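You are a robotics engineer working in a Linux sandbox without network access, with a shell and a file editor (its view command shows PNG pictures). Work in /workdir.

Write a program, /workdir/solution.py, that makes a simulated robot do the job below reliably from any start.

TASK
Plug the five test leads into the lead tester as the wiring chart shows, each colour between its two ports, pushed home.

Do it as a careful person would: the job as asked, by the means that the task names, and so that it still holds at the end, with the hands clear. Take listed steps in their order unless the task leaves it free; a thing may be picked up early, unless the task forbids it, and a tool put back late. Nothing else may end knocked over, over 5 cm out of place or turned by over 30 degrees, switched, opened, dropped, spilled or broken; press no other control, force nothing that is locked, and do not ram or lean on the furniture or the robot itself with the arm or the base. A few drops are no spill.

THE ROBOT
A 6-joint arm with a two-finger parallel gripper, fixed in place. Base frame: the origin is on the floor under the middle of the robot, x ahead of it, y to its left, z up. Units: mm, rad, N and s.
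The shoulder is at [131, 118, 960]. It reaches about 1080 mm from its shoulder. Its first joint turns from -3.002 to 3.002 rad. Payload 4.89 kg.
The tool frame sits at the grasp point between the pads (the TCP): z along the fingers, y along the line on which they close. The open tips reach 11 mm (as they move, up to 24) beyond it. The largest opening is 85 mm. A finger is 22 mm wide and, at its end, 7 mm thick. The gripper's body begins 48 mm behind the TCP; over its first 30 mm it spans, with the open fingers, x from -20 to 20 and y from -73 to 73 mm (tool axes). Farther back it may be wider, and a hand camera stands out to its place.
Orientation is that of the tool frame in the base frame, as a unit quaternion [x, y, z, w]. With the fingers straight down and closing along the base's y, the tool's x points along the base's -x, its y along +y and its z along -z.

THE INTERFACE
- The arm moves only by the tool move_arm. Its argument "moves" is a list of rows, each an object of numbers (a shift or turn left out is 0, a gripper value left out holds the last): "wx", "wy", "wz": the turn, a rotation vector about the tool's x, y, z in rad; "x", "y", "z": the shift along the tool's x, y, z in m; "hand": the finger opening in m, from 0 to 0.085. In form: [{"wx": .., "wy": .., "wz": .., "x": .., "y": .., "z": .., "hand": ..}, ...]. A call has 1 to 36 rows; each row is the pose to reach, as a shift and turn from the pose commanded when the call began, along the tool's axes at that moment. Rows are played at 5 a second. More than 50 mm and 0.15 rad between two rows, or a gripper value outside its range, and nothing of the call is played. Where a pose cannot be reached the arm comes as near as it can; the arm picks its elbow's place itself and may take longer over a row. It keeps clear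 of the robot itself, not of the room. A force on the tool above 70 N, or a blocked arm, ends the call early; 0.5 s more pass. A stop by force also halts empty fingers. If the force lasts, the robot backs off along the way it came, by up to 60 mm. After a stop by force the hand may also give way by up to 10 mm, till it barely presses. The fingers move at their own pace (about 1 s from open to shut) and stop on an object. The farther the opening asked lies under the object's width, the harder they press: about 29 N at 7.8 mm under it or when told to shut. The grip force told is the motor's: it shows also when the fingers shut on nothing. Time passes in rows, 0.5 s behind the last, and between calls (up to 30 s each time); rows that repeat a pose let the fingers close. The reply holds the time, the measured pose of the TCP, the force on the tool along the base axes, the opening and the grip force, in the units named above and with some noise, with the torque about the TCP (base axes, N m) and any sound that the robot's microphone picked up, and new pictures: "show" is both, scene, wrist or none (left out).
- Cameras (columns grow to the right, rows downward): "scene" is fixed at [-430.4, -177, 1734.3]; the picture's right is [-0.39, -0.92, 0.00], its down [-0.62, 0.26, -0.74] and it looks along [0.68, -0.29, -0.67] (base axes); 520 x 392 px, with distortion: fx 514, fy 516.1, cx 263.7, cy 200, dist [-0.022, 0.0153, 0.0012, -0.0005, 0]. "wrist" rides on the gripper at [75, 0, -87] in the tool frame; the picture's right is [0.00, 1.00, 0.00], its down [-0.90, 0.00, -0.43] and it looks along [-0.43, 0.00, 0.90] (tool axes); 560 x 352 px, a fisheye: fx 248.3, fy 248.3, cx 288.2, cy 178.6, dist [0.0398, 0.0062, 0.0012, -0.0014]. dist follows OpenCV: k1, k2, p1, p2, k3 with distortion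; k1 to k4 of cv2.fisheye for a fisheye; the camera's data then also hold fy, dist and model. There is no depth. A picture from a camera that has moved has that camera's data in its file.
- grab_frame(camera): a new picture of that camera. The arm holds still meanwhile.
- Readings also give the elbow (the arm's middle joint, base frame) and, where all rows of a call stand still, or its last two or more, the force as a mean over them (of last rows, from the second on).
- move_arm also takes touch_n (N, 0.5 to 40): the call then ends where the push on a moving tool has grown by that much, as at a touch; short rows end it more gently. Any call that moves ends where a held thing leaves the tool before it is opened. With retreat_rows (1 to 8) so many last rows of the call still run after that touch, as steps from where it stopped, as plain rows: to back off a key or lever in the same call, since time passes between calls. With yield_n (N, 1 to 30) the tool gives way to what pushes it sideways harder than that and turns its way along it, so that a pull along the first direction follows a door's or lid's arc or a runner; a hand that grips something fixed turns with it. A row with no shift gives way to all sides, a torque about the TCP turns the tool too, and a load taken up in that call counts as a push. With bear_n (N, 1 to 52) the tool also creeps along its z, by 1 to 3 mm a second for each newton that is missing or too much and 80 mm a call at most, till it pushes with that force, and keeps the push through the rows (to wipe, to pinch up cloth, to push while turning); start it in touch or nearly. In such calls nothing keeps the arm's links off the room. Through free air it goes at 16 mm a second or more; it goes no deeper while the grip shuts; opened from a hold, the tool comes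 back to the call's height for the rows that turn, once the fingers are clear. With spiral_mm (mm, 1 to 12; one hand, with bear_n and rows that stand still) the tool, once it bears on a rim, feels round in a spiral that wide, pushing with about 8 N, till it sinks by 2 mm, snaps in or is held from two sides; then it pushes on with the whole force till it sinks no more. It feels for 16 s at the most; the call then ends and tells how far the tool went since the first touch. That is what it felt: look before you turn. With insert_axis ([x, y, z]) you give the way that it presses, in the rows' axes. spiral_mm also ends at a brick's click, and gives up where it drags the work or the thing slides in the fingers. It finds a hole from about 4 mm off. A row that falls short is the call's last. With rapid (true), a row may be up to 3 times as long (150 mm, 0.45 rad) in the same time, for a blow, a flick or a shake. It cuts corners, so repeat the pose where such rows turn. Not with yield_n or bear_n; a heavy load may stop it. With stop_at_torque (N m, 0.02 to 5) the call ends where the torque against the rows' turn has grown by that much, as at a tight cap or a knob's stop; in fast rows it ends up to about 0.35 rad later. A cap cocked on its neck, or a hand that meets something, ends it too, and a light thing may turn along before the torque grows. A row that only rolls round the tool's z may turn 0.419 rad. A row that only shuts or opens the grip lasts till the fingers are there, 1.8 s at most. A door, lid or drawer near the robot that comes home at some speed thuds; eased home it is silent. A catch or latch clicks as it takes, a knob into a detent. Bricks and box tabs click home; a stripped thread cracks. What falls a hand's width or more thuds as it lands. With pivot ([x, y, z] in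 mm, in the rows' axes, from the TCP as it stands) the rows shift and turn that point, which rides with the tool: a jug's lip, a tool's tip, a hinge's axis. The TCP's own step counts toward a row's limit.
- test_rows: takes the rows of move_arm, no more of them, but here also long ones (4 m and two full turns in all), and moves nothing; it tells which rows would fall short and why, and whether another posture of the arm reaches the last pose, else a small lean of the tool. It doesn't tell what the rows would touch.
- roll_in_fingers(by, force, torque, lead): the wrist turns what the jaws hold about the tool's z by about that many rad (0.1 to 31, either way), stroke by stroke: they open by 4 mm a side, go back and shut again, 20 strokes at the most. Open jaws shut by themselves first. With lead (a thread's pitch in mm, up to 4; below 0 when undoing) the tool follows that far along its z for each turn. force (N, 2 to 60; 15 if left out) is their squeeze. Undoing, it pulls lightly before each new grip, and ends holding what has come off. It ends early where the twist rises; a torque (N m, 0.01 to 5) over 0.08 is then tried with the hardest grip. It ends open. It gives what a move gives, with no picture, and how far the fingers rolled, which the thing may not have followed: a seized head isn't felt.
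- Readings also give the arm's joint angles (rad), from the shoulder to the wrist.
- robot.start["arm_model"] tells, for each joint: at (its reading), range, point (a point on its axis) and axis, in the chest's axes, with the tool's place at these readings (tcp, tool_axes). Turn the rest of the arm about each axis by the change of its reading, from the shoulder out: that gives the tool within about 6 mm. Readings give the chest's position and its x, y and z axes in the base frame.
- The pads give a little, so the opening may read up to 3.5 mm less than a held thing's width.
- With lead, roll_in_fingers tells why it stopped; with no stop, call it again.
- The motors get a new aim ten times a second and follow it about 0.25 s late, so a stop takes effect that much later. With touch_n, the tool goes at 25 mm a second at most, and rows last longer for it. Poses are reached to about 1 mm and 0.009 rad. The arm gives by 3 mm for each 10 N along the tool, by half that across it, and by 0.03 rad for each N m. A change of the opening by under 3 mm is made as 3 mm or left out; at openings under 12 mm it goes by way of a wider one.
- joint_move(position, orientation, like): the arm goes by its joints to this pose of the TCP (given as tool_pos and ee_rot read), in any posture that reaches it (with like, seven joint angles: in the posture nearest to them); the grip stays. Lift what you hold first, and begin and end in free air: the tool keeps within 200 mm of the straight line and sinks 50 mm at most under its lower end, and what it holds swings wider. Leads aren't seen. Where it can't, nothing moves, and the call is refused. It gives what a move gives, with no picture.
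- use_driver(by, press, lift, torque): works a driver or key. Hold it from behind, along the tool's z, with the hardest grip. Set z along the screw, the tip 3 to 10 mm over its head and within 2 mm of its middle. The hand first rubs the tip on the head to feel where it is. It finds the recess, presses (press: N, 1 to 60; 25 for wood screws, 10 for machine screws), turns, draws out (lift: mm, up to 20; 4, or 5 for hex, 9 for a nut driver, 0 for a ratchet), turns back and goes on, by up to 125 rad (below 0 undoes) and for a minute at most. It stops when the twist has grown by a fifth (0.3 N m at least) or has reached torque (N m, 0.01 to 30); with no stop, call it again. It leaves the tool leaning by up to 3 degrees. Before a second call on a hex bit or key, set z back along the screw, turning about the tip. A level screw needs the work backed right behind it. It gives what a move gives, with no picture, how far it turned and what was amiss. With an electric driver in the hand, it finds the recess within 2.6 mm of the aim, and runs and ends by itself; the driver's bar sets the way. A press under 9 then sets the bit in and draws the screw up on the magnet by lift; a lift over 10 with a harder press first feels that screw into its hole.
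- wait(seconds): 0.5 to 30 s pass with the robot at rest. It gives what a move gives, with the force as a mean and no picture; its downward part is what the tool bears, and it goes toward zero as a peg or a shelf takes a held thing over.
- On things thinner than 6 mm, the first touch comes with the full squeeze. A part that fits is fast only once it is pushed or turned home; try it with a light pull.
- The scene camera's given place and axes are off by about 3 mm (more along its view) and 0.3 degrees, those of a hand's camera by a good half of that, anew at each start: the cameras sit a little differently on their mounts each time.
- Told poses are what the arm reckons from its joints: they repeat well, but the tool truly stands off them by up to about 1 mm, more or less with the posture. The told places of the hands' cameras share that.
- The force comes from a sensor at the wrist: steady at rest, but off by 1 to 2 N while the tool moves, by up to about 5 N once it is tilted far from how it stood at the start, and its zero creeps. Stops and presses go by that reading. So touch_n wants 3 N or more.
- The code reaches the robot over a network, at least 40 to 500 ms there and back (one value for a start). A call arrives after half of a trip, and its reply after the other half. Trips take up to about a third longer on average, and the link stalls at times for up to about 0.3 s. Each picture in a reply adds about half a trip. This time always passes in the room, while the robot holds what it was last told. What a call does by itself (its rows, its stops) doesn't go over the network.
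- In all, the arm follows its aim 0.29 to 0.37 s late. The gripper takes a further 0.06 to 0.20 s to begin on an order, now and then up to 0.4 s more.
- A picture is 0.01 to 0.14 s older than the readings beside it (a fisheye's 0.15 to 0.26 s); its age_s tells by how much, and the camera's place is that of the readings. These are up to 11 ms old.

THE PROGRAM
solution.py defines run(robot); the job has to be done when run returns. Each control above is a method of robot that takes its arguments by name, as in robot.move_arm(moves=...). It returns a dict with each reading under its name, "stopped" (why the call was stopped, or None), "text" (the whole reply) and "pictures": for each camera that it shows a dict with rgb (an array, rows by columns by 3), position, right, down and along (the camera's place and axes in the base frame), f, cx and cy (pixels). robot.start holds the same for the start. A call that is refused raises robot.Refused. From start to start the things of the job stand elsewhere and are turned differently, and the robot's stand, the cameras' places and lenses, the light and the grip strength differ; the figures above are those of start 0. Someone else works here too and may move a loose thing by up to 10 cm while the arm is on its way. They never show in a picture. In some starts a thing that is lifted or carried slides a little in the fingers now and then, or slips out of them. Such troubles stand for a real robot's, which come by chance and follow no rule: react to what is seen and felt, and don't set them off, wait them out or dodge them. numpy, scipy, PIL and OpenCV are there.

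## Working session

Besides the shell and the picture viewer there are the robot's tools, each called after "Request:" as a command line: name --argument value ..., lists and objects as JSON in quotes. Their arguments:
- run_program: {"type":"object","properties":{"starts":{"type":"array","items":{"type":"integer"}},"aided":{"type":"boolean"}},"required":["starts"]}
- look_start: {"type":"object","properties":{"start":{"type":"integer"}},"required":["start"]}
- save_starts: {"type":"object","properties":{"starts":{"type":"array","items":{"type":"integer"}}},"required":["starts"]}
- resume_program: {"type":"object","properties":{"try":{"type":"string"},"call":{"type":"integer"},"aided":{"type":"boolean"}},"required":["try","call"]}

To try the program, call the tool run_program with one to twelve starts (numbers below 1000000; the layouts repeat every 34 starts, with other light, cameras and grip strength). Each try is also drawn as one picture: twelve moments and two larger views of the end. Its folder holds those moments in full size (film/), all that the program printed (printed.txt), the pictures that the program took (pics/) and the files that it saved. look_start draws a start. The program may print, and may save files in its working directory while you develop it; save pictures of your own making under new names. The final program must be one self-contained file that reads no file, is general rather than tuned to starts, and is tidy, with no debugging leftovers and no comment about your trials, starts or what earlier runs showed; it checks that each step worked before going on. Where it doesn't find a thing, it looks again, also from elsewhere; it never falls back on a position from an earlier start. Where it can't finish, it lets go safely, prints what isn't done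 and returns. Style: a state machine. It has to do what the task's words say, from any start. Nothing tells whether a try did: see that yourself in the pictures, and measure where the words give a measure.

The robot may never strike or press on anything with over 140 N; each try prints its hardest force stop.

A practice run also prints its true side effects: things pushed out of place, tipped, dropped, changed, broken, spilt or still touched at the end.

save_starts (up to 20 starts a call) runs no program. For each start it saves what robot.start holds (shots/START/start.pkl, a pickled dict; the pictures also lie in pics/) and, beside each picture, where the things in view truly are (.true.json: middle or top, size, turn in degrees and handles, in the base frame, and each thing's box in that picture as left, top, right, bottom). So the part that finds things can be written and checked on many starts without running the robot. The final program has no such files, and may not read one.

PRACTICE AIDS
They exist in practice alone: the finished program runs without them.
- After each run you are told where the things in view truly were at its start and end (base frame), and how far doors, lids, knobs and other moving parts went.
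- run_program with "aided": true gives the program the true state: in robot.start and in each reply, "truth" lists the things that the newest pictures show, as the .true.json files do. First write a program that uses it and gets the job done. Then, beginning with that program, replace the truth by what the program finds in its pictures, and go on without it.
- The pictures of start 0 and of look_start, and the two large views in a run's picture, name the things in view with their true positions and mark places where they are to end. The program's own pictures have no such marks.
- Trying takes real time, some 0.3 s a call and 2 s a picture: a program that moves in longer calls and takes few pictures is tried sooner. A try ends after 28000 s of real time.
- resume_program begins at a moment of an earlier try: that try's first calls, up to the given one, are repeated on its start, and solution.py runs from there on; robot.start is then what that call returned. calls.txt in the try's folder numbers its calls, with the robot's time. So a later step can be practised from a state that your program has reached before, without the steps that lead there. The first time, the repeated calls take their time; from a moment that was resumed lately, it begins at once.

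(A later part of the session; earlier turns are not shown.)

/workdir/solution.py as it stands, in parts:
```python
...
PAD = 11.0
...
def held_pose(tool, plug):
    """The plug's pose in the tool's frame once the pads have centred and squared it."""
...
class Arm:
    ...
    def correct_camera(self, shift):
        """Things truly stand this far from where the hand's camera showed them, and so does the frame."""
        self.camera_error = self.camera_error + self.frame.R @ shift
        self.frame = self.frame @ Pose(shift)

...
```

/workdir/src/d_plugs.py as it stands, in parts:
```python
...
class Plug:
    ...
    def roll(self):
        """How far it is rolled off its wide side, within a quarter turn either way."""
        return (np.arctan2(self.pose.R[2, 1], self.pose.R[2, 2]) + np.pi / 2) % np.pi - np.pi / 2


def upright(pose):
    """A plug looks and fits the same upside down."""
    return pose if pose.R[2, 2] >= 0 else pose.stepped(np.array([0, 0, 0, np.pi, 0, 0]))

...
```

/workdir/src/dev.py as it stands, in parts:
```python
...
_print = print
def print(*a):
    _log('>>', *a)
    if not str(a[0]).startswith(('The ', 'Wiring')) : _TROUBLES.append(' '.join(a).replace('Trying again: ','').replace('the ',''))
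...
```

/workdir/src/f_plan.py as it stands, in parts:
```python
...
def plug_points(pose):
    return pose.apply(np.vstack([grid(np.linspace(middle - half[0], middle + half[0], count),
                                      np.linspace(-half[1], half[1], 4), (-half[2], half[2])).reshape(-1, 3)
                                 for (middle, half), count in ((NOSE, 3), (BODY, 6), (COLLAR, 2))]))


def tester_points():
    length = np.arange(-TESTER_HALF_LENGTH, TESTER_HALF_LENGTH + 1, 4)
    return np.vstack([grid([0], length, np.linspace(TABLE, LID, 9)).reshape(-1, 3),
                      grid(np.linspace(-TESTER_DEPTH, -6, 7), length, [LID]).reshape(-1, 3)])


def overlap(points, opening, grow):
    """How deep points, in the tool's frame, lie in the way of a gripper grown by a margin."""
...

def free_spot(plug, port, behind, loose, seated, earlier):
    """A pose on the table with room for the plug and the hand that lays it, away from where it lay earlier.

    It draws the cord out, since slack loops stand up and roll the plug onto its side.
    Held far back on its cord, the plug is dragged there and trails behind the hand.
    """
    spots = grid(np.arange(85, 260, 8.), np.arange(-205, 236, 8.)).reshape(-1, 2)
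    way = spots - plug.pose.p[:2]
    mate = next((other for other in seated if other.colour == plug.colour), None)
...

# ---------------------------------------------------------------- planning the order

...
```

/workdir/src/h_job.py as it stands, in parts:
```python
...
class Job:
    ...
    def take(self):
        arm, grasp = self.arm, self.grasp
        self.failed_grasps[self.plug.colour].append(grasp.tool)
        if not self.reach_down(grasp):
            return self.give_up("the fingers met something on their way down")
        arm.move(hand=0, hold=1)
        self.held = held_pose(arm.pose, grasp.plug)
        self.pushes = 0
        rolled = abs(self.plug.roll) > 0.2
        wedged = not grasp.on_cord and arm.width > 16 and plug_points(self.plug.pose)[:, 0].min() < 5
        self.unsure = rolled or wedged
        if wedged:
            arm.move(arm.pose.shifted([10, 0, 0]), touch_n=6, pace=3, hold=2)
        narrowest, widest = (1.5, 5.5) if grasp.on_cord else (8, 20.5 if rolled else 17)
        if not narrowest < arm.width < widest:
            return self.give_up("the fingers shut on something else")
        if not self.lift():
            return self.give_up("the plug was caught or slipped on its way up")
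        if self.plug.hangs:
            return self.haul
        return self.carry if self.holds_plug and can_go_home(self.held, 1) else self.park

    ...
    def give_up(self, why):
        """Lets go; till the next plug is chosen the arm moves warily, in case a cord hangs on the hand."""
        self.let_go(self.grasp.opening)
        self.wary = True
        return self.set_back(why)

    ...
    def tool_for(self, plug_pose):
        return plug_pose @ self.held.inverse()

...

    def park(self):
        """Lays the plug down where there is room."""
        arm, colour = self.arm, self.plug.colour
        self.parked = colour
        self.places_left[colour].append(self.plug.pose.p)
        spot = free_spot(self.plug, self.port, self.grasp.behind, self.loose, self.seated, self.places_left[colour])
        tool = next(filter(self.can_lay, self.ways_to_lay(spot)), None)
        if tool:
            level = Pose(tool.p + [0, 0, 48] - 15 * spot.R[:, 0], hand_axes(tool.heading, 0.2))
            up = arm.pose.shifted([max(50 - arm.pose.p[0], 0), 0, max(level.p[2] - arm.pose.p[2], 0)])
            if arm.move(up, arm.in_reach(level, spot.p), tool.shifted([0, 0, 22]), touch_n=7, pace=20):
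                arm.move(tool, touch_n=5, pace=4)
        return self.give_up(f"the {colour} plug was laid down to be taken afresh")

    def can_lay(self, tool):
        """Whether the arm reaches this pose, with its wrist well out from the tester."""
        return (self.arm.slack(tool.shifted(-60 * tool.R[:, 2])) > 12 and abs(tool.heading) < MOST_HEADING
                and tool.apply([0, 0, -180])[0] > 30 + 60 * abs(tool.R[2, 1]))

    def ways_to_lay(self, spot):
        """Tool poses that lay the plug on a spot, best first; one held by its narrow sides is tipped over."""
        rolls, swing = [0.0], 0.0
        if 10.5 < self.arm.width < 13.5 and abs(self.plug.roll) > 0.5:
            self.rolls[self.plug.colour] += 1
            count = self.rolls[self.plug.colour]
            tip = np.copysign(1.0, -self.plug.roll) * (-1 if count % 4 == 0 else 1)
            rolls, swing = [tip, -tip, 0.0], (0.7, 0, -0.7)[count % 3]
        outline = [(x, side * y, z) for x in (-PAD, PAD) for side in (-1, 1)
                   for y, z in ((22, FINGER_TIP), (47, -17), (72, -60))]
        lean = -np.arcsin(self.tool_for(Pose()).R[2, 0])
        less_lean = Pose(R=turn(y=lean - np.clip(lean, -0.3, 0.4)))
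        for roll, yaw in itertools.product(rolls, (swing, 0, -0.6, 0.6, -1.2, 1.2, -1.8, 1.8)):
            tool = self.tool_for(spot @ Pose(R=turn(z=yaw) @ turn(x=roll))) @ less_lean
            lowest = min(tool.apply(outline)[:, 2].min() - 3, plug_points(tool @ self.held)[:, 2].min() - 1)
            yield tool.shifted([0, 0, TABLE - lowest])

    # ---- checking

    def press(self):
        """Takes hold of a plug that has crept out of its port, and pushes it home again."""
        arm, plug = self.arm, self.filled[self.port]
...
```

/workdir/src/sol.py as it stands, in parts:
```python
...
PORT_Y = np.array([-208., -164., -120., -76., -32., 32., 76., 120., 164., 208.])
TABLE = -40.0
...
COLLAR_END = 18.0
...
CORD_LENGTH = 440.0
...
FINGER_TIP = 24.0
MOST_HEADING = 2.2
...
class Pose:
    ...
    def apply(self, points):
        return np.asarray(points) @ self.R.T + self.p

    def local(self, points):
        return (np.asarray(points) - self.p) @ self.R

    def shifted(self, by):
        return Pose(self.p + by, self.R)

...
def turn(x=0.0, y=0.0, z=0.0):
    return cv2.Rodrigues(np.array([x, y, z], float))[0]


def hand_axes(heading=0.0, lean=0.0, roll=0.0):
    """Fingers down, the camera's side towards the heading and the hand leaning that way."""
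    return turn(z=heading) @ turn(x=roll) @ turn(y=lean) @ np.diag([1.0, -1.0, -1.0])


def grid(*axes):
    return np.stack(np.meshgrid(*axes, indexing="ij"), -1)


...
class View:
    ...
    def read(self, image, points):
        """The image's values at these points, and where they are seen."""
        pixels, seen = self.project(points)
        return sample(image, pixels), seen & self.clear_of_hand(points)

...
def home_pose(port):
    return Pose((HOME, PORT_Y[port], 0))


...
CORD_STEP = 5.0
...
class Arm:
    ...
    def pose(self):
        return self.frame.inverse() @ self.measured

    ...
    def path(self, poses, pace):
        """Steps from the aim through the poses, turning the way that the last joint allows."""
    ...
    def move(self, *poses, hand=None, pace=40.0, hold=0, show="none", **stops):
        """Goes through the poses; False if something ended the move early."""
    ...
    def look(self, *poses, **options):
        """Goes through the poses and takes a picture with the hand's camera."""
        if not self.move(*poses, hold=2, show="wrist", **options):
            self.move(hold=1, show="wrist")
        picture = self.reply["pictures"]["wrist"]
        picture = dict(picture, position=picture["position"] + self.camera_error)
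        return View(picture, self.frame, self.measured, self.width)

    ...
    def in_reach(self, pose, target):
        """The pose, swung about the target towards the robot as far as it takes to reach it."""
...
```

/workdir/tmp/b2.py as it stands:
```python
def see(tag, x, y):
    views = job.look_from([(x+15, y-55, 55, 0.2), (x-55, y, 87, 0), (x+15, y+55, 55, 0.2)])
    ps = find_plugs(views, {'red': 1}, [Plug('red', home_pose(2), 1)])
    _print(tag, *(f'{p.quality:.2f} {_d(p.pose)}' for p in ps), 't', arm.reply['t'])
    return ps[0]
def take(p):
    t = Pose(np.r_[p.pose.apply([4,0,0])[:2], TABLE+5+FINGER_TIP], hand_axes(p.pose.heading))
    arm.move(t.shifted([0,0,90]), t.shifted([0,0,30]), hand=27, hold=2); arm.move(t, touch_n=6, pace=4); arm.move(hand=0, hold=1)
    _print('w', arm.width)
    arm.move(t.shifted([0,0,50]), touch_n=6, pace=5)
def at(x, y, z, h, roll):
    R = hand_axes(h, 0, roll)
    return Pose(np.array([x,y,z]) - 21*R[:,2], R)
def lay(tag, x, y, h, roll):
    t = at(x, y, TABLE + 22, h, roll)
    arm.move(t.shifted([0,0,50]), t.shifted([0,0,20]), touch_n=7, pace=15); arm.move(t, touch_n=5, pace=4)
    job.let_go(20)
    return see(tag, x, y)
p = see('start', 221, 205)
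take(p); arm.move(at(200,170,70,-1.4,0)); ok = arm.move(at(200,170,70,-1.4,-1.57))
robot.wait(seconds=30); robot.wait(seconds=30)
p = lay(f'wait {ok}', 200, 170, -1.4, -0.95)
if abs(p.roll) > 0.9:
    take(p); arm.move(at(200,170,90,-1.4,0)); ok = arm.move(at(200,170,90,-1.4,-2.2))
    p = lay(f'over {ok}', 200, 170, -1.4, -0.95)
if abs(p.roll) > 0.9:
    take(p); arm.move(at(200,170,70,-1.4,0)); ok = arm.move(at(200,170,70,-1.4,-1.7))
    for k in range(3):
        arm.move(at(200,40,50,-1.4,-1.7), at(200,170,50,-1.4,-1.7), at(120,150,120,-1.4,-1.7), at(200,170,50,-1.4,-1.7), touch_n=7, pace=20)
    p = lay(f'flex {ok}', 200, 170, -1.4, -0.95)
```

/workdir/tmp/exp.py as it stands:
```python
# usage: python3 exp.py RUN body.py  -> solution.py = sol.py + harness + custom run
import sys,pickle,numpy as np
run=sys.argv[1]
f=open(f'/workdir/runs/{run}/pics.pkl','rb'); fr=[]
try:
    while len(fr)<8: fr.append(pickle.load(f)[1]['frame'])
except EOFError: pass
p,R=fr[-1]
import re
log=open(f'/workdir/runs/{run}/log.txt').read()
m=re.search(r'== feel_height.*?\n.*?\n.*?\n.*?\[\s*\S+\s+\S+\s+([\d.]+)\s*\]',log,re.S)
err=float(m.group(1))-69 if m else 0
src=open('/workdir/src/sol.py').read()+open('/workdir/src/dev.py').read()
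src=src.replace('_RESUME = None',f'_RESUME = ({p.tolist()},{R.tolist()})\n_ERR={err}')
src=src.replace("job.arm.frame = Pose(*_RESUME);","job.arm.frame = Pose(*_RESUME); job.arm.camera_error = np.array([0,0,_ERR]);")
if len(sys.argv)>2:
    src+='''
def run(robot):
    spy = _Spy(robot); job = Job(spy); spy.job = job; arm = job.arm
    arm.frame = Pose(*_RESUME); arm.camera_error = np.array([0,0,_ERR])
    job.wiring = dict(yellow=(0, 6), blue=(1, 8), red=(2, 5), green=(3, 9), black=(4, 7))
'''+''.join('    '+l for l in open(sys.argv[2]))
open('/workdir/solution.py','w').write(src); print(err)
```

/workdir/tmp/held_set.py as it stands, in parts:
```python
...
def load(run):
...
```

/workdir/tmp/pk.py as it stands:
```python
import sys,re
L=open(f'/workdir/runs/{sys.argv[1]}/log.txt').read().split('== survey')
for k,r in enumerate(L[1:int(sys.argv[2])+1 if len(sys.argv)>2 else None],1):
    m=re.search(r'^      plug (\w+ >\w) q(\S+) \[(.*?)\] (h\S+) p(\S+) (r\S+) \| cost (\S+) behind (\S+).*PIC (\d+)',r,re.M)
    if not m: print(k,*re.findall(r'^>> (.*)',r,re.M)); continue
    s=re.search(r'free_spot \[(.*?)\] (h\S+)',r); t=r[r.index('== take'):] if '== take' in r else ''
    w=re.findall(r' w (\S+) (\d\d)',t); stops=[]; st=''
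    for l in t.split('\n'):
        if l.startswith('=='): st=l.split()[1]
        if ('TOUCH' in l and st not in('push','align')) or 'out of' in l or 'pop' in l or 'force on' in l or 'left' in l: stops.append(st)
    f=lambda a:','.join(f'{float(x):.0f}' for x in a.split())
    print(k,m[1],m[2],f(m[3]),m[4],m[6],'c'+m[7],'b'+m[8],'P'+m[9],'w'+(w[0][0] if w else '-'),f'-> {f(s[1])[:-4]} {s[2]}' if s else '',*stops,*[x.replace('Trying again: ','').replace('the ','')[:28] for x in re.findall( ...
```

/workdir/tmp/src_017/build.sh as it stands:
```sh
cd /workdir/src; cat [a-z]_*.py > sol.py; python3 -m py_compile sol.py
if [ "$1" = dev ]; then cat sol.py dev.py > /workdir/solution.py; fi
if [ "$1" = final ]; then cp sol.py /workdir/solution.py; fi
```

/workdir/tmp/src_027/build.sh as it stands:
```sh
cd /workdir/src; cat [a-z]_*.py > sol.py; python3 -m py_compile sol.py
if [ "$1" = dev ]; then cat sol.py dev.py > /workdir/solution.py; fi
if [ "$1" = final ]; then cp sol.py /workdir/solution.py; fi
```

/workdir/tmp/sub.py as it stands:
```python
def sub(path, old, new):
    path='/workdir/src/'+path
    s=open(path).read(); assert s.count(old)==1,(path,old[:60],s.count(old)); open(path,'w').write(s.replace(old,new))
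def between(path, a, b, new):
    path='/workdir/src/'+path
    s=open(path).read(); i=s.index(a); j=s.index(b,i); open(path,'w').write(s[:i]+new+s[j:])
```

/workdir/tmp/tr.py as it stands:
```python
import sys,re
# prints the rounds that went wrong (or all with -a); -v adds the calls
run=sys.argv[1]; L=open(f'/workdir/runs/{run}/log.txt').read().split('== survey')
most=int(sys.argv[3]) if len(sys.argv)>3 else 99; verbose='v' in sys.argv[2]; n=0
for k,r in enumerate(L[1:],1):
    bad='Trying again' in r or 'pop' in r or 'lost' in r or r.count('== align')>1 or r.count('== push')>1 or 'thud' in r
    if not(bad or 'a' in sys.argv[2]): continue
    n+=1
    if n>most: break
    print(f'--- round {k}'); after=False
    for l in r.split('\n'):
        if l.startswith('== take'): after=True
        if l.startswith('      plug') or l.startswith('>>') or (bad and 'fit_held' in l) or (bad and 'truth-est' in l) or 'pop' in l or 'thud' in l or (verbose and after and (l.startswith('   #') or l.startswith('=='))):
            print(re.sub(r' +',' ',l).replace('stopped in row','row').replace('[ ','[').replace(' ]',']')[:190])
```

```bash
cd /workdir/tmp; python3 - <<'EOF'
s=open('b2.py').read()
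s=s[:s.index("p = see('start'")].replace("'red'","'black'").replace("home_pose(2)","home_pose(7)").replace("TABLE+5+","TABLE+3+")+'''p = see('start', 45, 201)
t = Pose(p.pose.apply([7.5,0,0])*[1,1,0] + [0,0,TABLE+3], hand_axes(0,0.22)) @ Pose((0,0,-FINGER_TIP))
arm.move(t.shifted([20,0,100]), t.shifted([8,0,40]), hand=27, hold=2); arm.move(t, touch_n=6, pace=4); arm.move(hand=0, hold=1)
arm.move(t.shifted([40,0,50]), at(200,220,100,-0.8,0), at(330,260,150,-2.0,0), touch_n=5, pace=15)
arm.move(at(430,260,170,-2.0,0), touch_n=4, pace=4); _print('taut', arm.pose.p)
robot.grab_frame(camera='scene')
p = lay('laid', 240, 240, -1.3, 0)
arm.look(Pose((150,180,170), hand_axes(lean=0.0)))
def cycle(tag, p, h, roll, wait, flex=0, x=240, y=240):
    take(p); arm.move(at(x,y,110,h,0)); ok = arm.move(at(x,y,110,h,roll))
    for _ in range(wait): robot.wait(seconds=30)
    for k in range(flex):
        arm.move(at(x,y-130,110,h,roll), at(x,y,110,h,roll), at(x-60,y,250,h,roll), at(x,y,110,h,roll), pace=30)
    p = lay(f'{tag} {ok}', x, y, h, np.clip(roll, -0.8, 0.8))
    arm.look(Pose((150,180,170), hand_axes(lean=0.0)))
    return p
p = cycle('control', p, -1.3, 0.8, 0)
if abs(p.roll) < 0.3: p = cycle('over', p, -1.3, 1.7, 0)
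if abs(p.roll) < 0.3: p = cycle('wait', p, -1.3, 1.7, 3)
if abs(p.roll) < 0.3: p = cycle('flex', p, -1.3, 1.7, 0, 3)
'''
open('b4.py','w').write(s)
EOF
python3 exp.py 027_start1050 b4.py
```

```text
-3.299999999999997
```

Request:
resume_program --try "027_start1050" --call 26

```text
start 1050: the program ran to its end; ended at 377 s after 80 calls; force stops 0; side effects: none; picture: runs/036_start1050/film.png
truly, at the start (base frame, mm): yellow test lead middle [532.0, -445.0, 743.0]; yellow lead plug middle [580.0, -556.0, 746.0], turned -167.0 degrees; yellow lead plug middle [536.0, -566.0, 746.0], turned -167.0 degrees; blue test lead middle [720.0, -405.0, 743.0]; blue lead plug middle [724.0, -527.0, 746.0], turned 171.0 degrees; blue lead plug middle [678.0, -519.0, 746.0], turned 171.0 degrees; red test lead middle [372.0, -426.0, 743.0]; red lead plug middle [397.0, -545.0, 746.0], turned -179.0 degrees; red lead plug middle [351.0, -546.0, 746.0], turned -179.0 degrees; green test lead middle [450.0, -474.0, 743.0]; green lead plug middle [476.0, -593.0, 746.0], turned -178.0 degrees; green lead plug middle [430.0, -595.0, 746.0], turned -178.0 degrees; black test lead middle [296.0, -486.0, 743.0]; black lead plug middle [321.0, -605.0, 746.0], turned -179.0 degrees; black lead plug middle [275.0, -606.0, 746.0], turned -179.0 degrees; housing carton middle [45.0, -522.0, 751.0], turned -96.0 degrees
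truly, at the end (base frame, mm): yellow test lead middle [532.0, -445.0, 743.0]; yellow lead plug middle [580.0, -556.0, 746.0], turned -167.0 degrees; yellow lead plug middle [536.0, -566.0, 746.0], turned -167.0 degrees; blue test lead middle [720.0, -405.0, 743.0]; blue lead plug middle [724.0, -527.0, 746.0], turned 171.0 degrees; blue lead plug middle [678.0, -519.0, 746.0], turned 171.0 degrees; red test lead middle [386.0, -428.0, 743.0]; red lead plug middle [397.0, -546.0, 746.0], turned 169.0 degrees; red lead plug middle [351.0, -546.0, 746.0], turned -179.0 degrees; green test lead middle [450.0, -474.0, 743.0]; green lead plug middle [476.0, -593.0, 746.0], turned -178.0 degrees; green lead plug middle [430.0, -595.0, 746.0], turned -178.0 degrees; black test lead middle [354.0, -438.0, 754.0]; black lead plug middle [354.0, -621.0, 780.0], turned -178.0 degrees; black lead plug middle [215.0, -370.0, 747.0], turned 115.0 degrees; red lock tub middle [110.0, -452.0, 751.0], turned 180.0 degrees
start 0.65 [ 27.1 200.5 -33.2] h-1 p-0.0 r-1 t 76.4
taut [390.17 259.37 181.74]
laid 0.68 [240.1 256.4 -32.1] h-55 p10.4 r-0 t 127.8
w 15.2
control True 0.71 [279.4 259.7 -32.7] h-73 p10.6 r0 t 164.9
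w 15.2
over True 0.69 [281.7 259.4 -32.1] h-74 p10.7 r1 t 203.1
w 14.7
wait False 0.62 [252.8 256.8 -33. ] h-59 p11.9 r-0 t 333.3
w 15.2
flex True 0.64 [261.6 259.8 -33.1] h-65 p11.1 r-2 t 374.2
```

```bash
cd /workdir/tmp; grep -E "out of|TOUCH|stopped" ../runs/036_start1050/log.txt | cut -c1-120| sed 's/  */ /g'; ls ../runs/036_start1050/pics/*.png | wc -l;  ls ../runs/036_start1050/pics/ | grep scene
```

```text
 #9 t103.5 [390.2 259.4 181.7] F [-2.4 -0.5 -1.8] w 15.2 37.9 stopped in row 18: TOUCH; the commanded pose now l
 #51 t221.3 [218.7 234.6 110.6] F [ 5.3 0.8 -3. ] w 14.7 37.8 stopped in row 14: the arm was blocked (hand on so
 #66 t351.6 [218. 230.5 114.3] F [ 5.1 0.2 -5.9] w 15.2 37.6 stopped in row 2: the arm was blocked (hand on som
 #67 t352.6 [216.8 222.7 113.5] F [ 5.5 0.6 -2.4] w 15.2 38.3 stopped in row 3: the arm was blocked; the command
 #68 t353.6 [216.8 213.1 113.7] F [ 5.6 0.8 -2.6] w 15.2 38.1 stopped in row 3: the arm was blocked (hand on som
24
051_scene.json
051_scene.png
```

```bash
cd /workdir/tmp; ls ../runs/036_start1050/pics/*.png | head -12 | xargs -n1 basename | tr '\n' ' '; python3 - <<'EOF'
import cv2,glob,numpy as np
fs=sorted(glob.glob('/workdir/runs/036_start1050/pics/*.png'))
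pick=[fs[3],fs[7],fs[4],fs[5],fs[11],fs[23]]
ims=[cv2.resize(cv2.imread(f),(560,352))[:300,30:-30] for f in pick]
cv2.imwrite('m.png',np.vstack([np.hstack(ims[:3]),np.hstack(ims[3:])]))
EOF
```

```text
038_wrist.png 040_wrist.png 041_wrist.png 051_scene.png 058_wrist.png 059_wrist.png 060_wrist.png 062_wrist.png 076_wrist.png 078_wrist.png 079_wrist.png 080_wrist.png 
```

View /workdir/tmp/m.png

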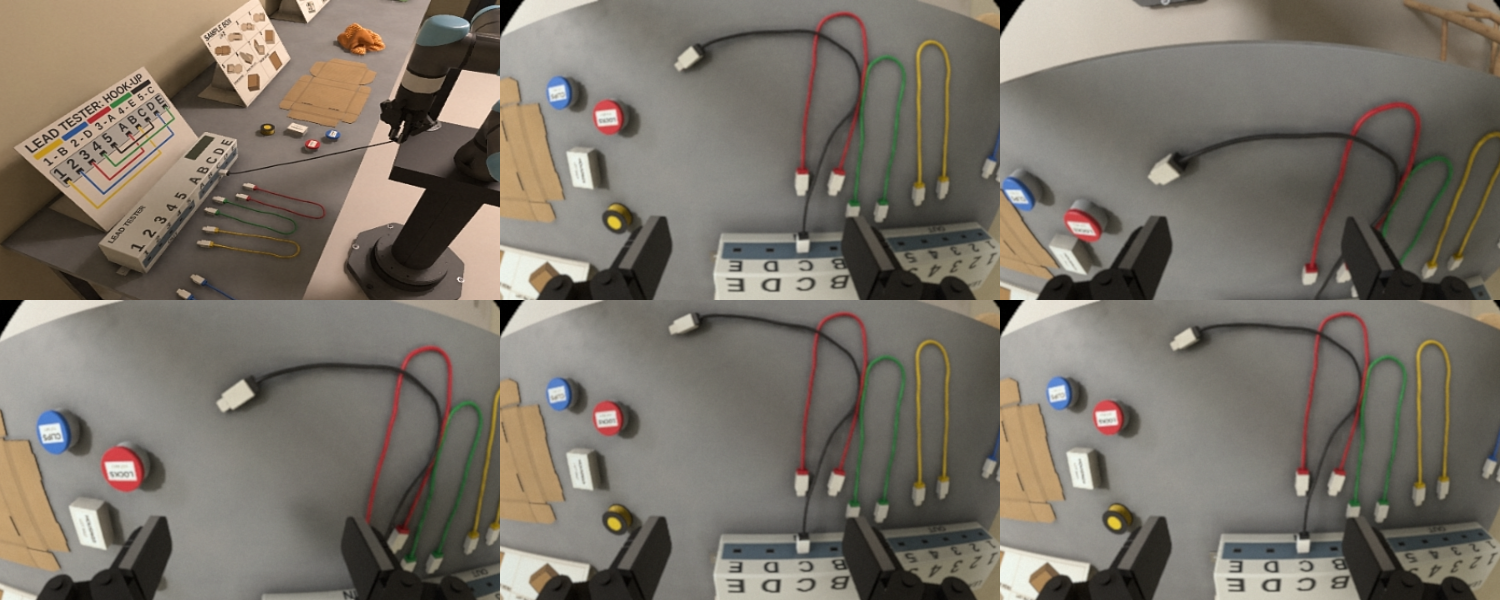

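```bash
cd /workdir/tmp; python3 - <<'EOF'
s=open('b2.py').read()
s=s[:s.index("p = see('start'")]+'''p = see('start', 221, 205)
def cycle(tag, p, x, y, roll):
    h = np.arctan2(-120-y, 60-x)
    take(p); arm.move(at(x,y,30,h,0), touch_n=5, pace=15)
    ok = arm.move(at(x,y,330,h,0), touch_n=4, pace=6); _print('taut', ok, arm.pose.p)
    arm.move(at(x,y,50,h,0), pace=20)
    return lay(tag, x, y, h, roll)
p = cycle('level', p, 200, 170, 0)
arm.look(Pose((150,100,170), hand_axes(lean=0.0)))
if abs(p.roll) > 0.5: p = cycle('tipped', p, 200, 170, -0.8*np.sign(p.roll))
arm.look(Pose((150,100,170), hand_axes(lean=0.0)))
'''
open('b5.py','w').write(s)
EOF
python3 exp.py 027_start1049 b5.py
```

```text
-0.7000000000000028
```

Request:
resume_program --try "033_start1049" --call 306

```text
start 1049: the program ran to its end; ended at 1138 s after 36 calls; force stops 0; side effects: none; picture: runs/037_start1049/film.png
truly, at the start (base frame, mm): yellow test lead middle [569.0, -524.0, 743.0]; yellow lead plug middle [608.0, -640.0, 746.0], turned -172.0 degrees; yellow lead plug middle [563.0, -646.0, 746.0], turned -172.0 degrees; blue test lead middle [761.0, -481.0, 741.0]; blue lead plug middle [710.0, -592.0, 746.0], turned 144.0 degrees; blue lead plug middle [673.0, -565.0, 746.0], turned 144.0 degrees; red test lead middle [404.0, -471.0, 743.0]; red lead plug middle [395.0, -593.0, 746.0], turned 165.0 degrees; red lead plug middle [350.0, -581.0, 746.0], turned 165.0 degrees; green test lead middle [469.0, -541.0, 743.0]; green lead plug middle [468.0, -662.0, 746.0], turned 169.0 degrees; green lead plug middle [423.0, -654.0, 746.0], turned 169.0 degrees; black test lead middle [213.0, -511.0, 743.0]; black lead plug middle [263.0, -623.0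, 746.0], turned -167.0 degrees; black lead plug middle [218.0, -633.0, 746.0], turned -167.0 degrees
truly, at the end (base frame, mm): yellow test lead middle [538.0, -581.0, 760.0]; yellow lead plug middle [683.0, -673.0, 780.0], turned -180.0 degrees; yellow lead plug middle [399.0, -672.0, 780.0], turned -180.0 degrees; blue test lead middle [475.0, -603.0, 769.0]; blue lead plug middle [311.0, -672.0, 780.0], turned 180.0 degrees; blue lead plug middle [639.0, -672.0, 780.0], turned -178.0 degrees; red test lead middle [430.0, -562.0, 761.0]; red lead plug middle [594.0, -671.0, 781.0], turned -175.0 degrees; red lead plug middle [286.0, -458.0, 752.0], turned -5.0 degrees; green test lead middle [390.0, -581.0, 765.0]; green lead plug middle [446.0, -538.0, 754.0], turned 80.0 degrees; green lead plug middle [268.0, -671.0, 780.0], turned 175.0 degrees; black test lead middle [428.0, -556.0, 756.0]; black lead plug middle [355.0, -672.0, 780.0], turned 180.0 degrees; black lead plug middle [517.0, -524.0, 748.0], turned -60.0 degrees; red lock tub middle [110.0, -502.0, 751.0], turned 180.0 degrees
start 0.78 [219.5 220.1 -31.6] h-94 p0.6 r78 t 1057.1
w 11.8
taut False [199.37 169.15 284.94]
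level 0.83 [223.3 188.8 -28.1] h-167 p24.4 r-39 t 1102.7
w 0.0
taut False [219.54 177.9   68.05]
tipped 0.84 [223.3 188.8 -28.4] h-167 p23.6 r-39 t 1135.4
```

```bash
cd /workdir/tmp; python3 - <<'EOF'
import pickle,glob,numpy as np,sys
sys.path.insert(0,'/workdir/src')
from held_set import *
f=sorted(glob.glob('/workdir/shots/*/start.pkl'))[0]
s=pickle.load(open(f,'rb')); print(np.round(s['arm_model']['range'],2).tolist())
for run in ('027_start1049','027_start1020','027_start1051','027_start1037'):
    D,fs=load(run)
    print(run,[ (np.round(Pose(*D[k]['frame']).local(D[k]['tool_pos'])).tolist(), round(D[k]['joint angles'][6],2)) for k in (5,6,7)], np.round(D[6]['frame'][0]))
EOF
```

```text
[[-2.97, 2.97], [-1.66, 1.95], [0.0, 0.0], [0.03, 2.86], [-1.15, 4.76], [-2.97, 2.97], [-3.05, 3.05]]
027_start1049 [([85.0, -134.0, 150.0], 0.57), ([175.0, -0.0, 160.0], 0.49), ([86.0, 150.0, 150.0], 0.21)] [ 474. -683.  780.]
027_start1020 [([85.0, -134.0, 149.0], 0.52), ([175.0, 0.0, 160.0], 0.42), ([84.0, 150.0, 149.0], 0.12)] [ 422. -680.  780.]
027_start1051 [([86.0, -135.0, 150.0], 0.61), ([175.0, -0.0, 160.0], 0.55), ([86.0, 150.0, 150.0], 0.23)] [ 477. -629.  780.]
027_start1037 [([85.0, -134.0, 150.0], 0.48), ([175.0, 1.0, 160.0], 0.39), ([84.0, 151.0, 149.0], 0.12)] [ 425. -733.  780.]
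```

```bash
cd /workdir/tmp; python3 - <<'EOF'
from sub import *
between('f_plan.py','def free_spot(','# ---------------------------------------------------------------- planning the order','''def crossings(start, ends, cord):
    """How often the straight way from a point to each of the ends crosses a cord, seen from above."""
    ways, points = ends - start[:2], cord[:, :2] - start[:2]
    left = np.outer(ways[:, 0], points[:, 1]) > np.outer(ways[:, 1], points[:, 0])
    part = ways @ points[1:].T / (np.sum(ways * ways, axis=1, keepdims=True) + 1e-9)
    return np.sum((left[:, 1:] != left[:, :-1]) & (part > 0) & (part < 1), axis=1)


def free_spot(plug, grasp, port, loose, seated, earlier):
    """A pose on the table with room for the plug and the hand that lays it, away from where it lay earlier.

    Held far back on its cord, the plug is dragged there and trails behind the hand.
    The cord of a rolled plug is drawn out, since slack loops stand up and roll it.
    """
    spots = grid(np.arange(53, 260, 8.), np.arange(-205, 236, 8.)).reshape(-1, 2)
    way, behind = spots - plug.pose.p[:2], grasp.behind
    mate = next((other for other in seated if other.colour == plug.colour), None)
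    draw_out = mate and plug.on_edge
    source = mate.pose.apply([80, 0, 0]) if draw_out else plug.cord[:int(max(behind, 0) / CORD_STEP) + 28][-1]
    trailing = source[:2] - spots
    if behind > 60:
        headings = np.arctan2(way[:, 1], way[:, 0])
    else:
        headings = np.clip(np.arctan2(trailing[:, 1], np.maximum(trailing[:, 0], -40) + 50), -1.3, 1.3)
    back = np.column_stack([np.cos(headings), np.sin(headings)])
    hands = spots + behind * back

    others = [other for other in loose + seated if other is not plug]
    foreign = [other.cord for other in others if other.colour != plug.colour]
    things = foreign + [other.cord[:14] for other in others] + [plug_points(other.pose) for other in others]
    tree = cKDTree(np.vstack(things + [[(0, 0, 0)]])[:, :2])
    room = np.min([tree.query(spots + along * back)[0] for along in (-10, 5, 20)], axis=0)
    merit = (np.interp(room, (0, 22, 34), (0, 40, 52)) + np.minimum(tree.query(hands)[0], 20)
             - 0.1 * np.linalg.norm(way, axis=1) - 0.04 * np.abs(spots[:, 1] - PORT_Y[port])
             - 0.3 * np.maximum(85 - spots[:, 0], 0) - 60 * np.maximum(np.abs(headings) - 1.5, 0)
             - np.linalg.norm(hands - np.clip(hands, (80, -230), (330, 260)), axis=1)
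             - 12 * sum(crossings(grasp.tool.apply([0, 0, FINGER_TIP]), hands, cord) for cord in foreign))
    for place in earlier:
        merit -= 25 * np.exp(-np.sum((spots - place[:2]) ** 2, axis=1) / 35 ** 2)
    if mate:
        drawn = np.linalg.norm(hands - mate.pose.apply([COLLAR_END, 0, 0])[:2], axis=1) + behind - COLLAR_END
        merit -= 2 * np.maximum(drawn - 365, 0)
    merit += 0.25 * np.minimum(drawn, 310) if draw_out else 0.1 * np.minimum(np.linalg.norm(trailing, axis=1), 130)
    best = merit.argmax()
    return Pose(np.r_[spots[best], TABLE + 6], turn(z=headings[best]))


''')
sub('d_plugs.py','''        return (np.arctan2(self.pose.R[2, 1], self.pose.R[2, 2]) + np.pi / 2) % np.pi - np.pi / 2
''','''        return (np.arctan2(self.pose.R[2, 1], self.pose.R[2, 2]) + np.pi / 2) % np.pi - np.pi / 2

    @property
    def on_edge(self):
        return abs(self.roll) > 0.6
''')
between('h_job.py','    def park(self):','    def ways_to_lay(','''    def park(self):
        """Lays the plug down where there is room."""
        arm, plug = self.arm, self.plug
        self.parked = plug.colour
        self.places_left[plug.colour].append(plug.pose.p)
        spot = free_spot(plug, self.grasp, self.port, self.loose, self.seated, self.places_left[plug.colour])
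        if plug.on_edge:
            self.rolls[plug.colour] += 1
        tool = next(filter(self.can_lay, self.ways_to_lay(spot)), None)
        if tool:
            level = arm.in_reach(Pose(tool.p + [0, 0, 48] - 15 * spot.R[:, 0], hand_axes(tool.heading, 0.2)), spot.p)
            up = arm.pose.shifted([max(50 - arm.pose.p[0], 0), 0, max(level.p[2] - arm.pose.p[2], 0)])
            if arm.move(up, level, touch_n=6, pace=20):
                if plug.on_edge and not self.grasp.on_cord:
                    self.straighten(spot)
                if arm.move(level, tool.shifted([0, 0, 22]), touch_n=9, pace=20):
                    arm.move(tool, touch_n=5, pace=4)
        return self.give_up(f"the {plug.colour} plug was laid down to be taken afresh")

    def straighten(self, spot):
        """Draws the cord just taut, upwards and away from its seated plug.

        That takes out the bends that it has kept, and leaves one that tips a plug from its narrow side.
        """
        rise = (0.55, 0.3)[self.rolls[self.plug.colour] % 2]
        for mate in self.seated:
            if mate.colour == self.plug.colour:
                anchor = mate.pose.apply([COLLAR_END, 0, 0])
                ahead, left, _ = anchor - spot.p
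                axes = turn(z=np.clip(np.arctan2(left, ahead), -MOST_HEADING, MOST_HEADING))
                slack, taut = (self.tool_for(Pose(anchor + length * axes @ [-np.cos(rise), 0, np.sin(rise)], axes))
                               for length in (310, CORD_LENGTH + 25))
                if abs(slack.heading) <= MOST_HEADING + 0.1 and self.arm.move(slack, touch_n=3.5, pace=10):
                    self.arm.move(taut, touch_n=3, pace=3)

    def can_lay(self, tool):
        """Whether the arm reaches this pose and keeps off the tester there."""
        return (self.arm.slack(tool.shifted(-60 * tool.R[:, 2])) > 12 and abs(tool.heading) < MOST_HEADING
                and overlap(tool.local(tester_points()), self.grasp.opening, 3).max() < -2
                and tool.apply([0, 0, -180])[0] > 30 + 60 * abs(tool.R[2, 1]))

''')
sub('h_job.py','''        if 10.5 < self.arm.width < 13.5 and abs(self.plug.roll) > 0.5:
            self.rolls[self.plug.colour] += 1
''','''        if 10.5 < self.arm.width < 13.5 and self.plug.on_edge:
''')
EOF
cd ../src; sh build.sh; cd ../tmp; python3 exp.py 027_start1049
```

```text
-0.7000000000000028
```

Request:
resume_program --try "033_start1049" --call 306

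```text
start 1049: the program ran to its end; ended at 2518 s after 384 calls; force stops 0; side effects: none; picture: runs/038_start1049/film.png
truly, at the start (base frame, mm): yellow test lead middle [569.0, -524.0, 743.0]; yellow lead plug middle [608.0, -640.0, 746.0], turned -172.0 degrees; yellow lead plug middle [563.0, -646.0, 746.0], turned -172.0 degrees; blue test lead middle [761.0, -481.0, 741.0]; blue lead plug middle [710.0, -592.0, 746.0], turned 144.0 degrees; blue lead plug middle [673.0, -565.0, 746.0], turned 144.0 degrees; red test lead middle [404.0, -471.0, 743.0]; red lead plug middle [395.0, -593.0, 746.0], turned 165.0 degrees; red lead plug middle [350.0, -581.0, 746.0], turned 165.0 degrees; green test lead middle [469.0, -541.0, 743.0]; green lead plug middle [468.0, -662.0, 746.0], turned 169.0 degrees; green lead plug middle [423.0, -654.0, 746.0], turned 169.0 degrees; black test lead middle [213.0, -511.0, 743.0]; black lead plug middle [263.0, -623.0, 746.0], turned -167.0 degrees; black lead plug middle [218.0, -633.0, 746.0], turned -167.0 degrees
truly, at the end (base frame, mm): yellow test lead middle [539.0, -581.0, 763.0]; yellow lead plug middle [683.0, -672.0, 780.0], turned -180.0 degrees; yellow lead plug middle [399.0, -672.0, 780.0], turned 180.0 degrees; blue test lead middle [475.0, -600.0, 768.0]; blue lead plug middle [311.0, -672.0, 780.0], turned 179.0 degrees; blue lead plug middle [639.0, -672.0, 780.0], turned -178.0 degrees; red test lead middle [461.0, -603.0, 775.0]; red lead plug middle [595.0, -672.0, 780.0], turned 180.0 degrees; red lead plug middle [443.0, -673.0, 780.0], turned 0.0 degrees; green test lead middle [415.0, -609.0, 772.0]; green lead plug middle [551.0, -673.0, 780.0], turned 0.0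 degrees; green lead plug middle [267.0, -673.0, 780.0], turned 180.0 degrees; black test lead middle [441.0, -578.0, 771.0]; black lead plug middle [355.0, -672.0, 780.0], turned 180.0 degrees; black lead plug middle [507.0, -672.0, 780.0], turned -180.0 degrees; wiring chart middle [401.0, -906.0, 873.0], turned -177.0 degrees
lug was laid down to be taken afresh; green plug was laid down to be taken afresh; green plug was laid down to be taken afresh; fingers shut on something else; red plug was laid down to be taken afresh; red plug was laid down to be taken afresh; red plug was laid down to be taken afresh; red plug was laid down to be taken afresh; red plug was laid down to be taken afresh; red plug was laid down to be taken afresh; green plug was laid down to be taken afresh; green plug was laid down to be taken afresh; green plug was laid down to be taken afresh; green plug was laid down to be taken afresh; green plug was laid down to be taken afresh; Port E has lost its plug.; All five leads are plugged in.
survey 20 search 0 take 19 align 7 push 5 park 14 press 1 pics 159 cpu 57
```

Request:
resume_program --try "027_start1049" --call 107

```text
start 1049: the program ran to its end; ended at 846 s after 170 calls; force stops 0; side effects: none; picture: runs/039_start1049/film.png
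truly, at the start (base frame, mm): yellow test lead middle [569.0, -524.0, 743.0]; yellow lead plug middle [608.0, -640.0, 746.0], turned -172.0 degrees; yellow lead plug middle [563.0, -646.0, 746.0], turned -172.0 degrees; blue test lead middle [761.0, -481.0, 741.0]; blue lead plug middle [710.0, -592.0, 746.0], turned 144.0 degrees; blue lead plug middle [673.0, -565.0, 746.0], turned 144.0 degrees; red test lead middle [404.0, -471.0, 743.0]; red lead plug middle [395.0, -593.0, 746.0], turned 165.0 degrees; red lead plug middle [350.0, -581.0, 746.0], turned 165.0 degrees; green test lead middle [469.0, -541.0, 743.0]; green lead plug middle [468.0, -662.0, 746.0], turned 169.0 degrees; green lead plug middle [423.0, -654.0, 746.0], turned 169.0 degrees; black test lead middle [213.0, -511.0, 743.0]; black lead plug middle [263.0, -623.0, 746.0], turned -167.0 degrees; black lead plug middle [218.0, -633.0, 746.0], turned -167.0 degrees
truly, at the end (base frame, mm): yellow test lead middle [545.0, -581.0, 761.0]; yellow lead plug middle [683.0, -673.0, 780.0], turned -180.0 degrees; yellow lead plug middle [399.0, -672.0, 780.0], turned 180.0 degrees; blue test lead middle [479.0, -601.0, 770.0]; blue lead plug middle [311.0, -672.0, 780.0], turned 180.0 degrees; blue lead plug middle [639.0, -672.0, 780.0], turned -180.0 degrees; red test lead middle [511.0, -561.0, 763.0]; red lead plug middle [595.0, -672.0, 780.0], turned 180.0 degrees; red lead plug middle [443.0, -672.0, 780.0], turned 180.0 degrees; green test lead middle [432.0, -590.0, 761.0]; green lead plug middle [551.0, -673.0, 780.0], turned 0.0 degrees; green lead plug middle [268.0, -672.0, 780.0], turned 177.0 degrees; black test lead middle [432.0, -570.0, 765.0]; black lead plug middle [355.0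, -672.0, 780.0], turned 180.0 degrees; black lead plug middle [507.0, -673.0, 780.0], turned -180.0 degrees; wiring chart middle [401.0, -906.0, 873.0], turned -177.0 degrees
green plug was laid down to be taken afresh; green plug was laid down to be taken afresh; green plug was laid down to be taken afresh; red plug was laid down to be taken afresh; All five leads are plugged in.
survey 9 search 0 take 8 align 4 push 4 park 4 press 0 pics 79 cpu 37
```

```bash
cd /workdir/tmp; sed -i "s/w=re.findall(r' w (\\\\S+) (\\\\d\\\\d)',t)/w=re.findall(r' w (\\\\S+) ([2-9]\\\\d)',t)/" pk.py; python3 pk.py 038_start1049; echo; python3 pk.py 039_start1049
```

```text
1 black >5 0.75 144,-29,-33 h104 r-5 c4.6 b13 P27 w0.0  The black plug is in port 5.
2 green >4 0.71 170,18,-22 h175 r21 c1.8 b33 P34 w3.0 -> 237,-77 h74 park
3 green >4 0.79 127,69,-29 h111 r-44 c0.9 b-4 P40 w11.8 -> 253,-29 h74 park
4 green >4 0.77 220,-11,-30 h107 r-80 c0.0 b4 P47 w11.8 -> 221,-77 h74 park
5 green >4 0.78 199,-33,-31 h83 r-48 c1.2 b7.5 P53 w2.2  fingers shut on something el
6 red >A 0.70 187,233,-31 h-92 r76 c0.0 b4 P59 w11.8 -> 197,163 h-74 park park park park park park park
7 red >A 0.76 216,217,-31 h-71 r69 c0.0 b4 P66 w11.8 -> 221,147 h-74 park
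8 red >A 0.83 227,181,-32 h-91 r89 c0.1 b4 P72 w11.8 -> 253,123 h-74 park park
9 red >A 0.75 307,148,-29 h-105 r79 c0.0 b4 P78 w11.8 -> 253,115 h-74 park
10 red >A 0.78 296,134,-29 h-95 r79 c0.4 b4 P84 w11.8 -> 253,107 h-74 park
11 red >A 0.78 277,107,-30 h-97 r50 c0.4 b7.5 P90 w16.3 -> 229,123 h-74 park park
12 green >4 0.72 100,-95,-27 h148 r-70 c0.6 b-4 P96 w11.8 -> 189,-85 h74 park
13 green >4 0.76 174,-74,-26 h122 r-0 c0.0 b7.5 P102 w14.8 -> 237,-85 h74 park
14 green >4 0.69 226,-51,-31 h101 r67 c0.1 b4 P110 w11.8 -> 253,-101 h74 park
15 green >4 0.78 201,-34,-29 h93 r-71 c0.6 b4 P117 w11.8 -> 245,-109 h74 park
16 green >4 0.77 196,-4,-31 h81 r-41 c2.9 b7.5 P123 w16.6 -> 253,-101 h74 park park
17 green >E 0.66 13,206,-0 h-6 r-0 c0.0 b7.5 P132 w15.2  take Port E has lost its plug. The green plug is in port E.
18 green >4 0.80 212,-29,-31 h87 r1 c0.0 b7.5 P139 w15.2  The green plug is in port 4.
19 red >A 0.77 184,231,-31 h-82 r19 c1.1 b7.5 P147 w14.8  The red plug is in port A.
20 All five leads are plugged in.

1 blue >D 0.84 65,-249,-34 h21 r2 c0.0 b7.5 P24 w14.8  The blue plug is in port D.
2 green >4 0.79 14,2,-35 h-52 r-3 c2.3 b68 P31 w3.3 -> 61,-37 h-40 take park
3 green >4 0.78 53,-26,-31 h-34 r-88 c1.2 b-4 P37 w11.8 -> 77,-69 h74 park
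4 green >4 0.77 62,-74,-32 h74 r-89 c0.6 b13 P44 w11.8 -> 125,-93 h74 park
5 red >A 0.63 18,182,-35 h-60 r2 c4.2 b178 P51 w3.0 -> 125,43 h-52
6 red >A 0.78 129,44,-33 h-56 r9 c1.4 b7.5 P57 w0.0  The red plug is in port A.
7 black >5 0.75 46,261,-35 h-37 r1 c0.0 b7.5 P64 w14.8  The black plug is in port 5.
8 green >4 0.79 92,-132,-24 h125 r28 c3.2 b5.5 P71 w15.5  The green plug is in port 4.
9 All five leads are plugged in.
```

```bash
cd /workdir/tmp; python3 - <<'EOF'
from sub import *
sub('h_job.py','''        narrowest, widest = (1.5, 5.5)''','''        if rolled and 15.7 < arm.width < 18.2:
            self.square_up()
        narrowest, widest = (1.5, 5.5)''')
sub('h_job.py','''    @property
    def holds_plug(self):''','''    def square_up(self):
        """Sets a plug that is held askew flat on the table, and takes it deeper.

        Meanwhile the fingers open too little for its cord to roll it back.
        """
        arm = self.arm
        here = arm.pose @ self.held
        flat = Pose(np.r_[here.p[:2], TABLE + 5.6], turn(z=here.heading))
        tool = self.tool_for(flat)
        lowest = tool.apply([(-PAD, 0, FINGER_TIP), (PAD, 0, FINGER_TIP)])[:, 2].min()
        if arm.move(tool.shifted([0, 0, 7]), touch_n=8, pace=3) and lowest > TABLE + 1:
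            arm.move(tool, touch_n=5, pace=2)
            arm.move(hand=17.8, hold=1)
            arm.move(tool.shifted([0, 0, TABLE + 1 - lowest]), touch_n=6, pace=2)
            arm.move(hand=0, hold=1)
            self.held = held_pose(arm.pose, flat)

    @property
    def holds_plug(self):''')
sub('h_job.py','''                if plug.on_edge and not self.grasp.on_cord:
''','''                if plug.on_edge and not self.grasp.on_cord and self.rolls[plug.colour] % 4 == 3:
''')
sub('h_job.py','''        rise = (0.55, 0.3)[self.rolls[self.plug.colour] % 2]
''','''        rise = 0.5
''')
s=open('exp.py').read()
s=s.replace("job.arm.camera_error = np.array([0,0,_ERR]);\")","job.arm.camera_error = np.array([0,0,_ERR]); job.arm.correct_camera([0,%s,0]);\" % __import__('os').environ.get('DY',0))")
open('exp.py','w').write(s)
EOF
cd ../src; sh build.sh; cd ../tmp; DY=-3 python3 exp.py 027_start1020; grep -n "correct_camera(\[0,-3" ../solution.py | cut -c1-80
```

```text
1.7999999999999972
1771:        job.arm.frame = Pose(*_RESUME); job.arm.camera_error = np.array([0,
```

Request:
resume_program --try "027_start1020" --call 284

```text
start 1020: the program ran to its end; ended at 1303 s after 162 calls; force stops 0; side effects: none; picture: runs/040_start1020/film.png
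truly, at the start (base frame, mm): yellow test lead middle [453.0, -448.0, 743.0]; yellow lead plug middle [531.0, -541.0, 746.0], turned -151.0 degrees; yellow lead plug middle [491.0, -563.0, 746.0], turned -151.0 degrees; blue test lead middle [591.0, -413.0, 743.0]; blue lead plug middle [632.0, -527.0, 746.0], turned -171.0 degrees; blue lead plug middle [586.0, -534.0, 746.0], turned -171.0 degrees; red test lead middle [315.0, -522.0, 743.0]; red lead plug middle [363.0, -634.0, 746.0], turned -168.0 degrees; red lead plug middle [318.0, -644.0, 746.0], turned -168.0 degrees; green test lead middle [510.0, -537.0, 745.0]; green lead plug middle [541.0, -653.0, 746.0], turned -177.0 degrees; green lead plug middle [495.0, -655.0, 746.0], turned -177.0 degrees; black test lead middle [226.0, -538.0, 743.0]; black lead plug middle [259.0, -655.0, 746.0], turned -175.0 degrees; black lead plug middle [213.0, -659.0, 746.0], turned -175.0 degrees; red lock tub middle [60.0, -502.0, 751.0], turned 180.0 degrees
truly, at the end (base frame, mm): yellow test lead middle [477.0, -583.0, 767.0]; yellow lead plug middle [633.0, -673.0, 780.0], turned -180.0 degrees; yellow lead plug middle [349.0, -672.0, 780.0], turned 180.0 degrees; blue test lead middle [425.0, -593.0, 771.0]; blue lead plug middle [261.0, -672.0, 780.0], turned 179.0 degrees; blue lead plug middle [588.0, -672.0, 780.0], turned -178.0 degrees; red test lead middle [459.0, -584.0, 765.0]; red lead plug middle [545.0, -672.0, 780.0], turned -179.0 degrees; red lead plug middle [393.0, -672.0, 780.0], turned 180.0 degrees; green test lead middle [374.0, -592.0, 774.0]; green lead plug middle [217.0, -672.0, 780.0], turned 180.0 degrees; green lead plug middle [501.0, -672.0, 780.0], turned -179.0 degrees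; black test lead middle [393.0, -573.0, 769.0]; black lead plug middle [305.0, -673.0, 780.0], turned 180.0 degrees; black lead plug middle [457.0, -673.0, 780.0], turned 180.0 degrees; wiring chart middle [416.0, -913.0, 873.0], turned 180.0 degrees
green plug was laid down to be taken afresh; green plug was laid down to be taken afresh; green plug was laid down to be taken afresh; green plug was laid down to be taken afresh; All five leads are plugged in.
survey 6 search 0 take 5 align 5 push 5 park 4 press 0 pics 69 cpu 21
```

```bash
cd /workdir/tmp; python3 tr.py 040_start1020 av 2 | cut -c1-150; python3 pk.py 040_start1020
```

```text
--- round 1
 plug green >E q0.77 [105.1 -203.2 -29.2] h48 p6.8 r-50 | cost 0.0 behind 7.5 open 27 entry None tool [105.3 -190.2 -7.7] h46 p-5.3 r-23 PIC 33
== take (call 33)
 #34 t885.5 [91.6 -170.5 47.8] F [-0.2 -0.3 -1.6] w 27.4 0.1 
 #35 t889.5 [105. -190.3 -7.3] F [-0.7 -0.1 -1.] w 27.4 0.1 
 #36 t891.0 [105. -190.3 -7.3] F [-0.5 -0.1 -1.1] w 16.6 31.5 
 #37 t892.5 [112.3 -194.4 -4.5] F [-0.6 0.8 -1.] w 16.6 31.2 
 #38 t894.1 [112. -194.4 -7.2] F [-0.7 0.6 -0.1] w 16.6 31.3 row 4: TOUCH; the commanded pose now li
 #39 t895.2 [112. -194.4 -7.2] F [-0.6 0.7 -0.7] w 18.0 0.1 
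 #40 t896.7 [114. -193.8 -13.7] F [-0.3 0.6 -0.6] w 18.0 0.5 
 #41 t898.2 [114. -193.8 -13.7] F [-0.4 0.7 -0.7] w 11.9 31.8 
 #42 t901.0 [117.2 -189.6 20.1] F [-0.6 0.3 -1.1] w 11.9 31.7 
== park (call 42)
 #43 t916.2 [234.7 128.5 43.4] F [-0.7 -0.1 0.5] w 11.9 31.8 
 #44 t918.7 [238.5 113.9 17.9] F [0.3 -1.1 1.5] w 11.9 31.8 
 #45 t920.6 [238.6 113.6 -4.5] F [0.3 -1. 1.7] w 11.9 31.6 
 #46 t922.1 [238.6 114.5 -4.5] F [0.4 -0.8 1.7] w 28.1 0.1 
 #47 t927.5 [201.8 93.1 87.4] F [0.9 0.5 1.2] w 26.6 0.0 
>> Trying again: the green plug was laid down to be taken afresh
--- round 2
 plug green >E q0.68 [251. 86. -25.2] h-109 p34.6 r78 | cost 0.3 behind -4 open 27 entry None tool [255. 92.6 -10.9] h-108 p14.3 r-6 PIC 39
== take (call 53)
 #54 t964.7 [267.4 108. 60.3] F [-1.2 0.5 -0.8] w 27.7 0.0 
 #55 t969.2 [254.6 93.1 -11.1] F [-0.5 0.5 -1.1] w 27.7 0.2 
 #56 t970.8 [254.7 93. -11.1] F [-0.6 0.4 -1.1] w 11.9 31.3 
 #57 t973.5 [258.9 97.6 23.2] F [-0.5 0.7 -1.3] w 11.9 32.1 
== park (call 57)
 #58 t978.3 [262.4 179.7 44.3] F [-0.3 -0.1 -0.1] w 11.9 32.0 
 #59 t980.8 [265.7 166.4 21.4] F [-2.2 3.3 1.2] w 11.9 32.0 out of reach, approached as far as the arm can: row 9 (row 9 
 #60 t982.4 [265.7 166.4 21.4] F [-2.1 3.2 1.2] w 26.6 0.0 
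 #61 t986.5 [305.9 159.1 86.4] F [-2.1 3.1 1.2] w 26.6 0.0 
>> Trying again: the green plug was laid down to be taken afresh
1 green >E 0.77 105,-203,-29 h48 r-50 c0.0 b7.5 P33 w16.6 -> 253,131 h-74 take
2 green >E 0.68 251,86,-25 h-109 r78 c0.3 b-4 P39 w11.9 -> 253,163 h-74 park
3 green >E 0.78 230,139,-26 h-94 r83 c0.0 b4 P45 w12.2 -> 229,203 h-74 park park park park park park park
4 green >E 0.78 265,205,-31 h-92 r24 c0.0 b7.5 P51 w15.8 -> 205,219 h-74
5 green >E 0.71 205,221,-31 h-77 r20 c0.0 b7.5 P61 w15.5  The green plug is in port E.
6 All five leads are plugged in.
```

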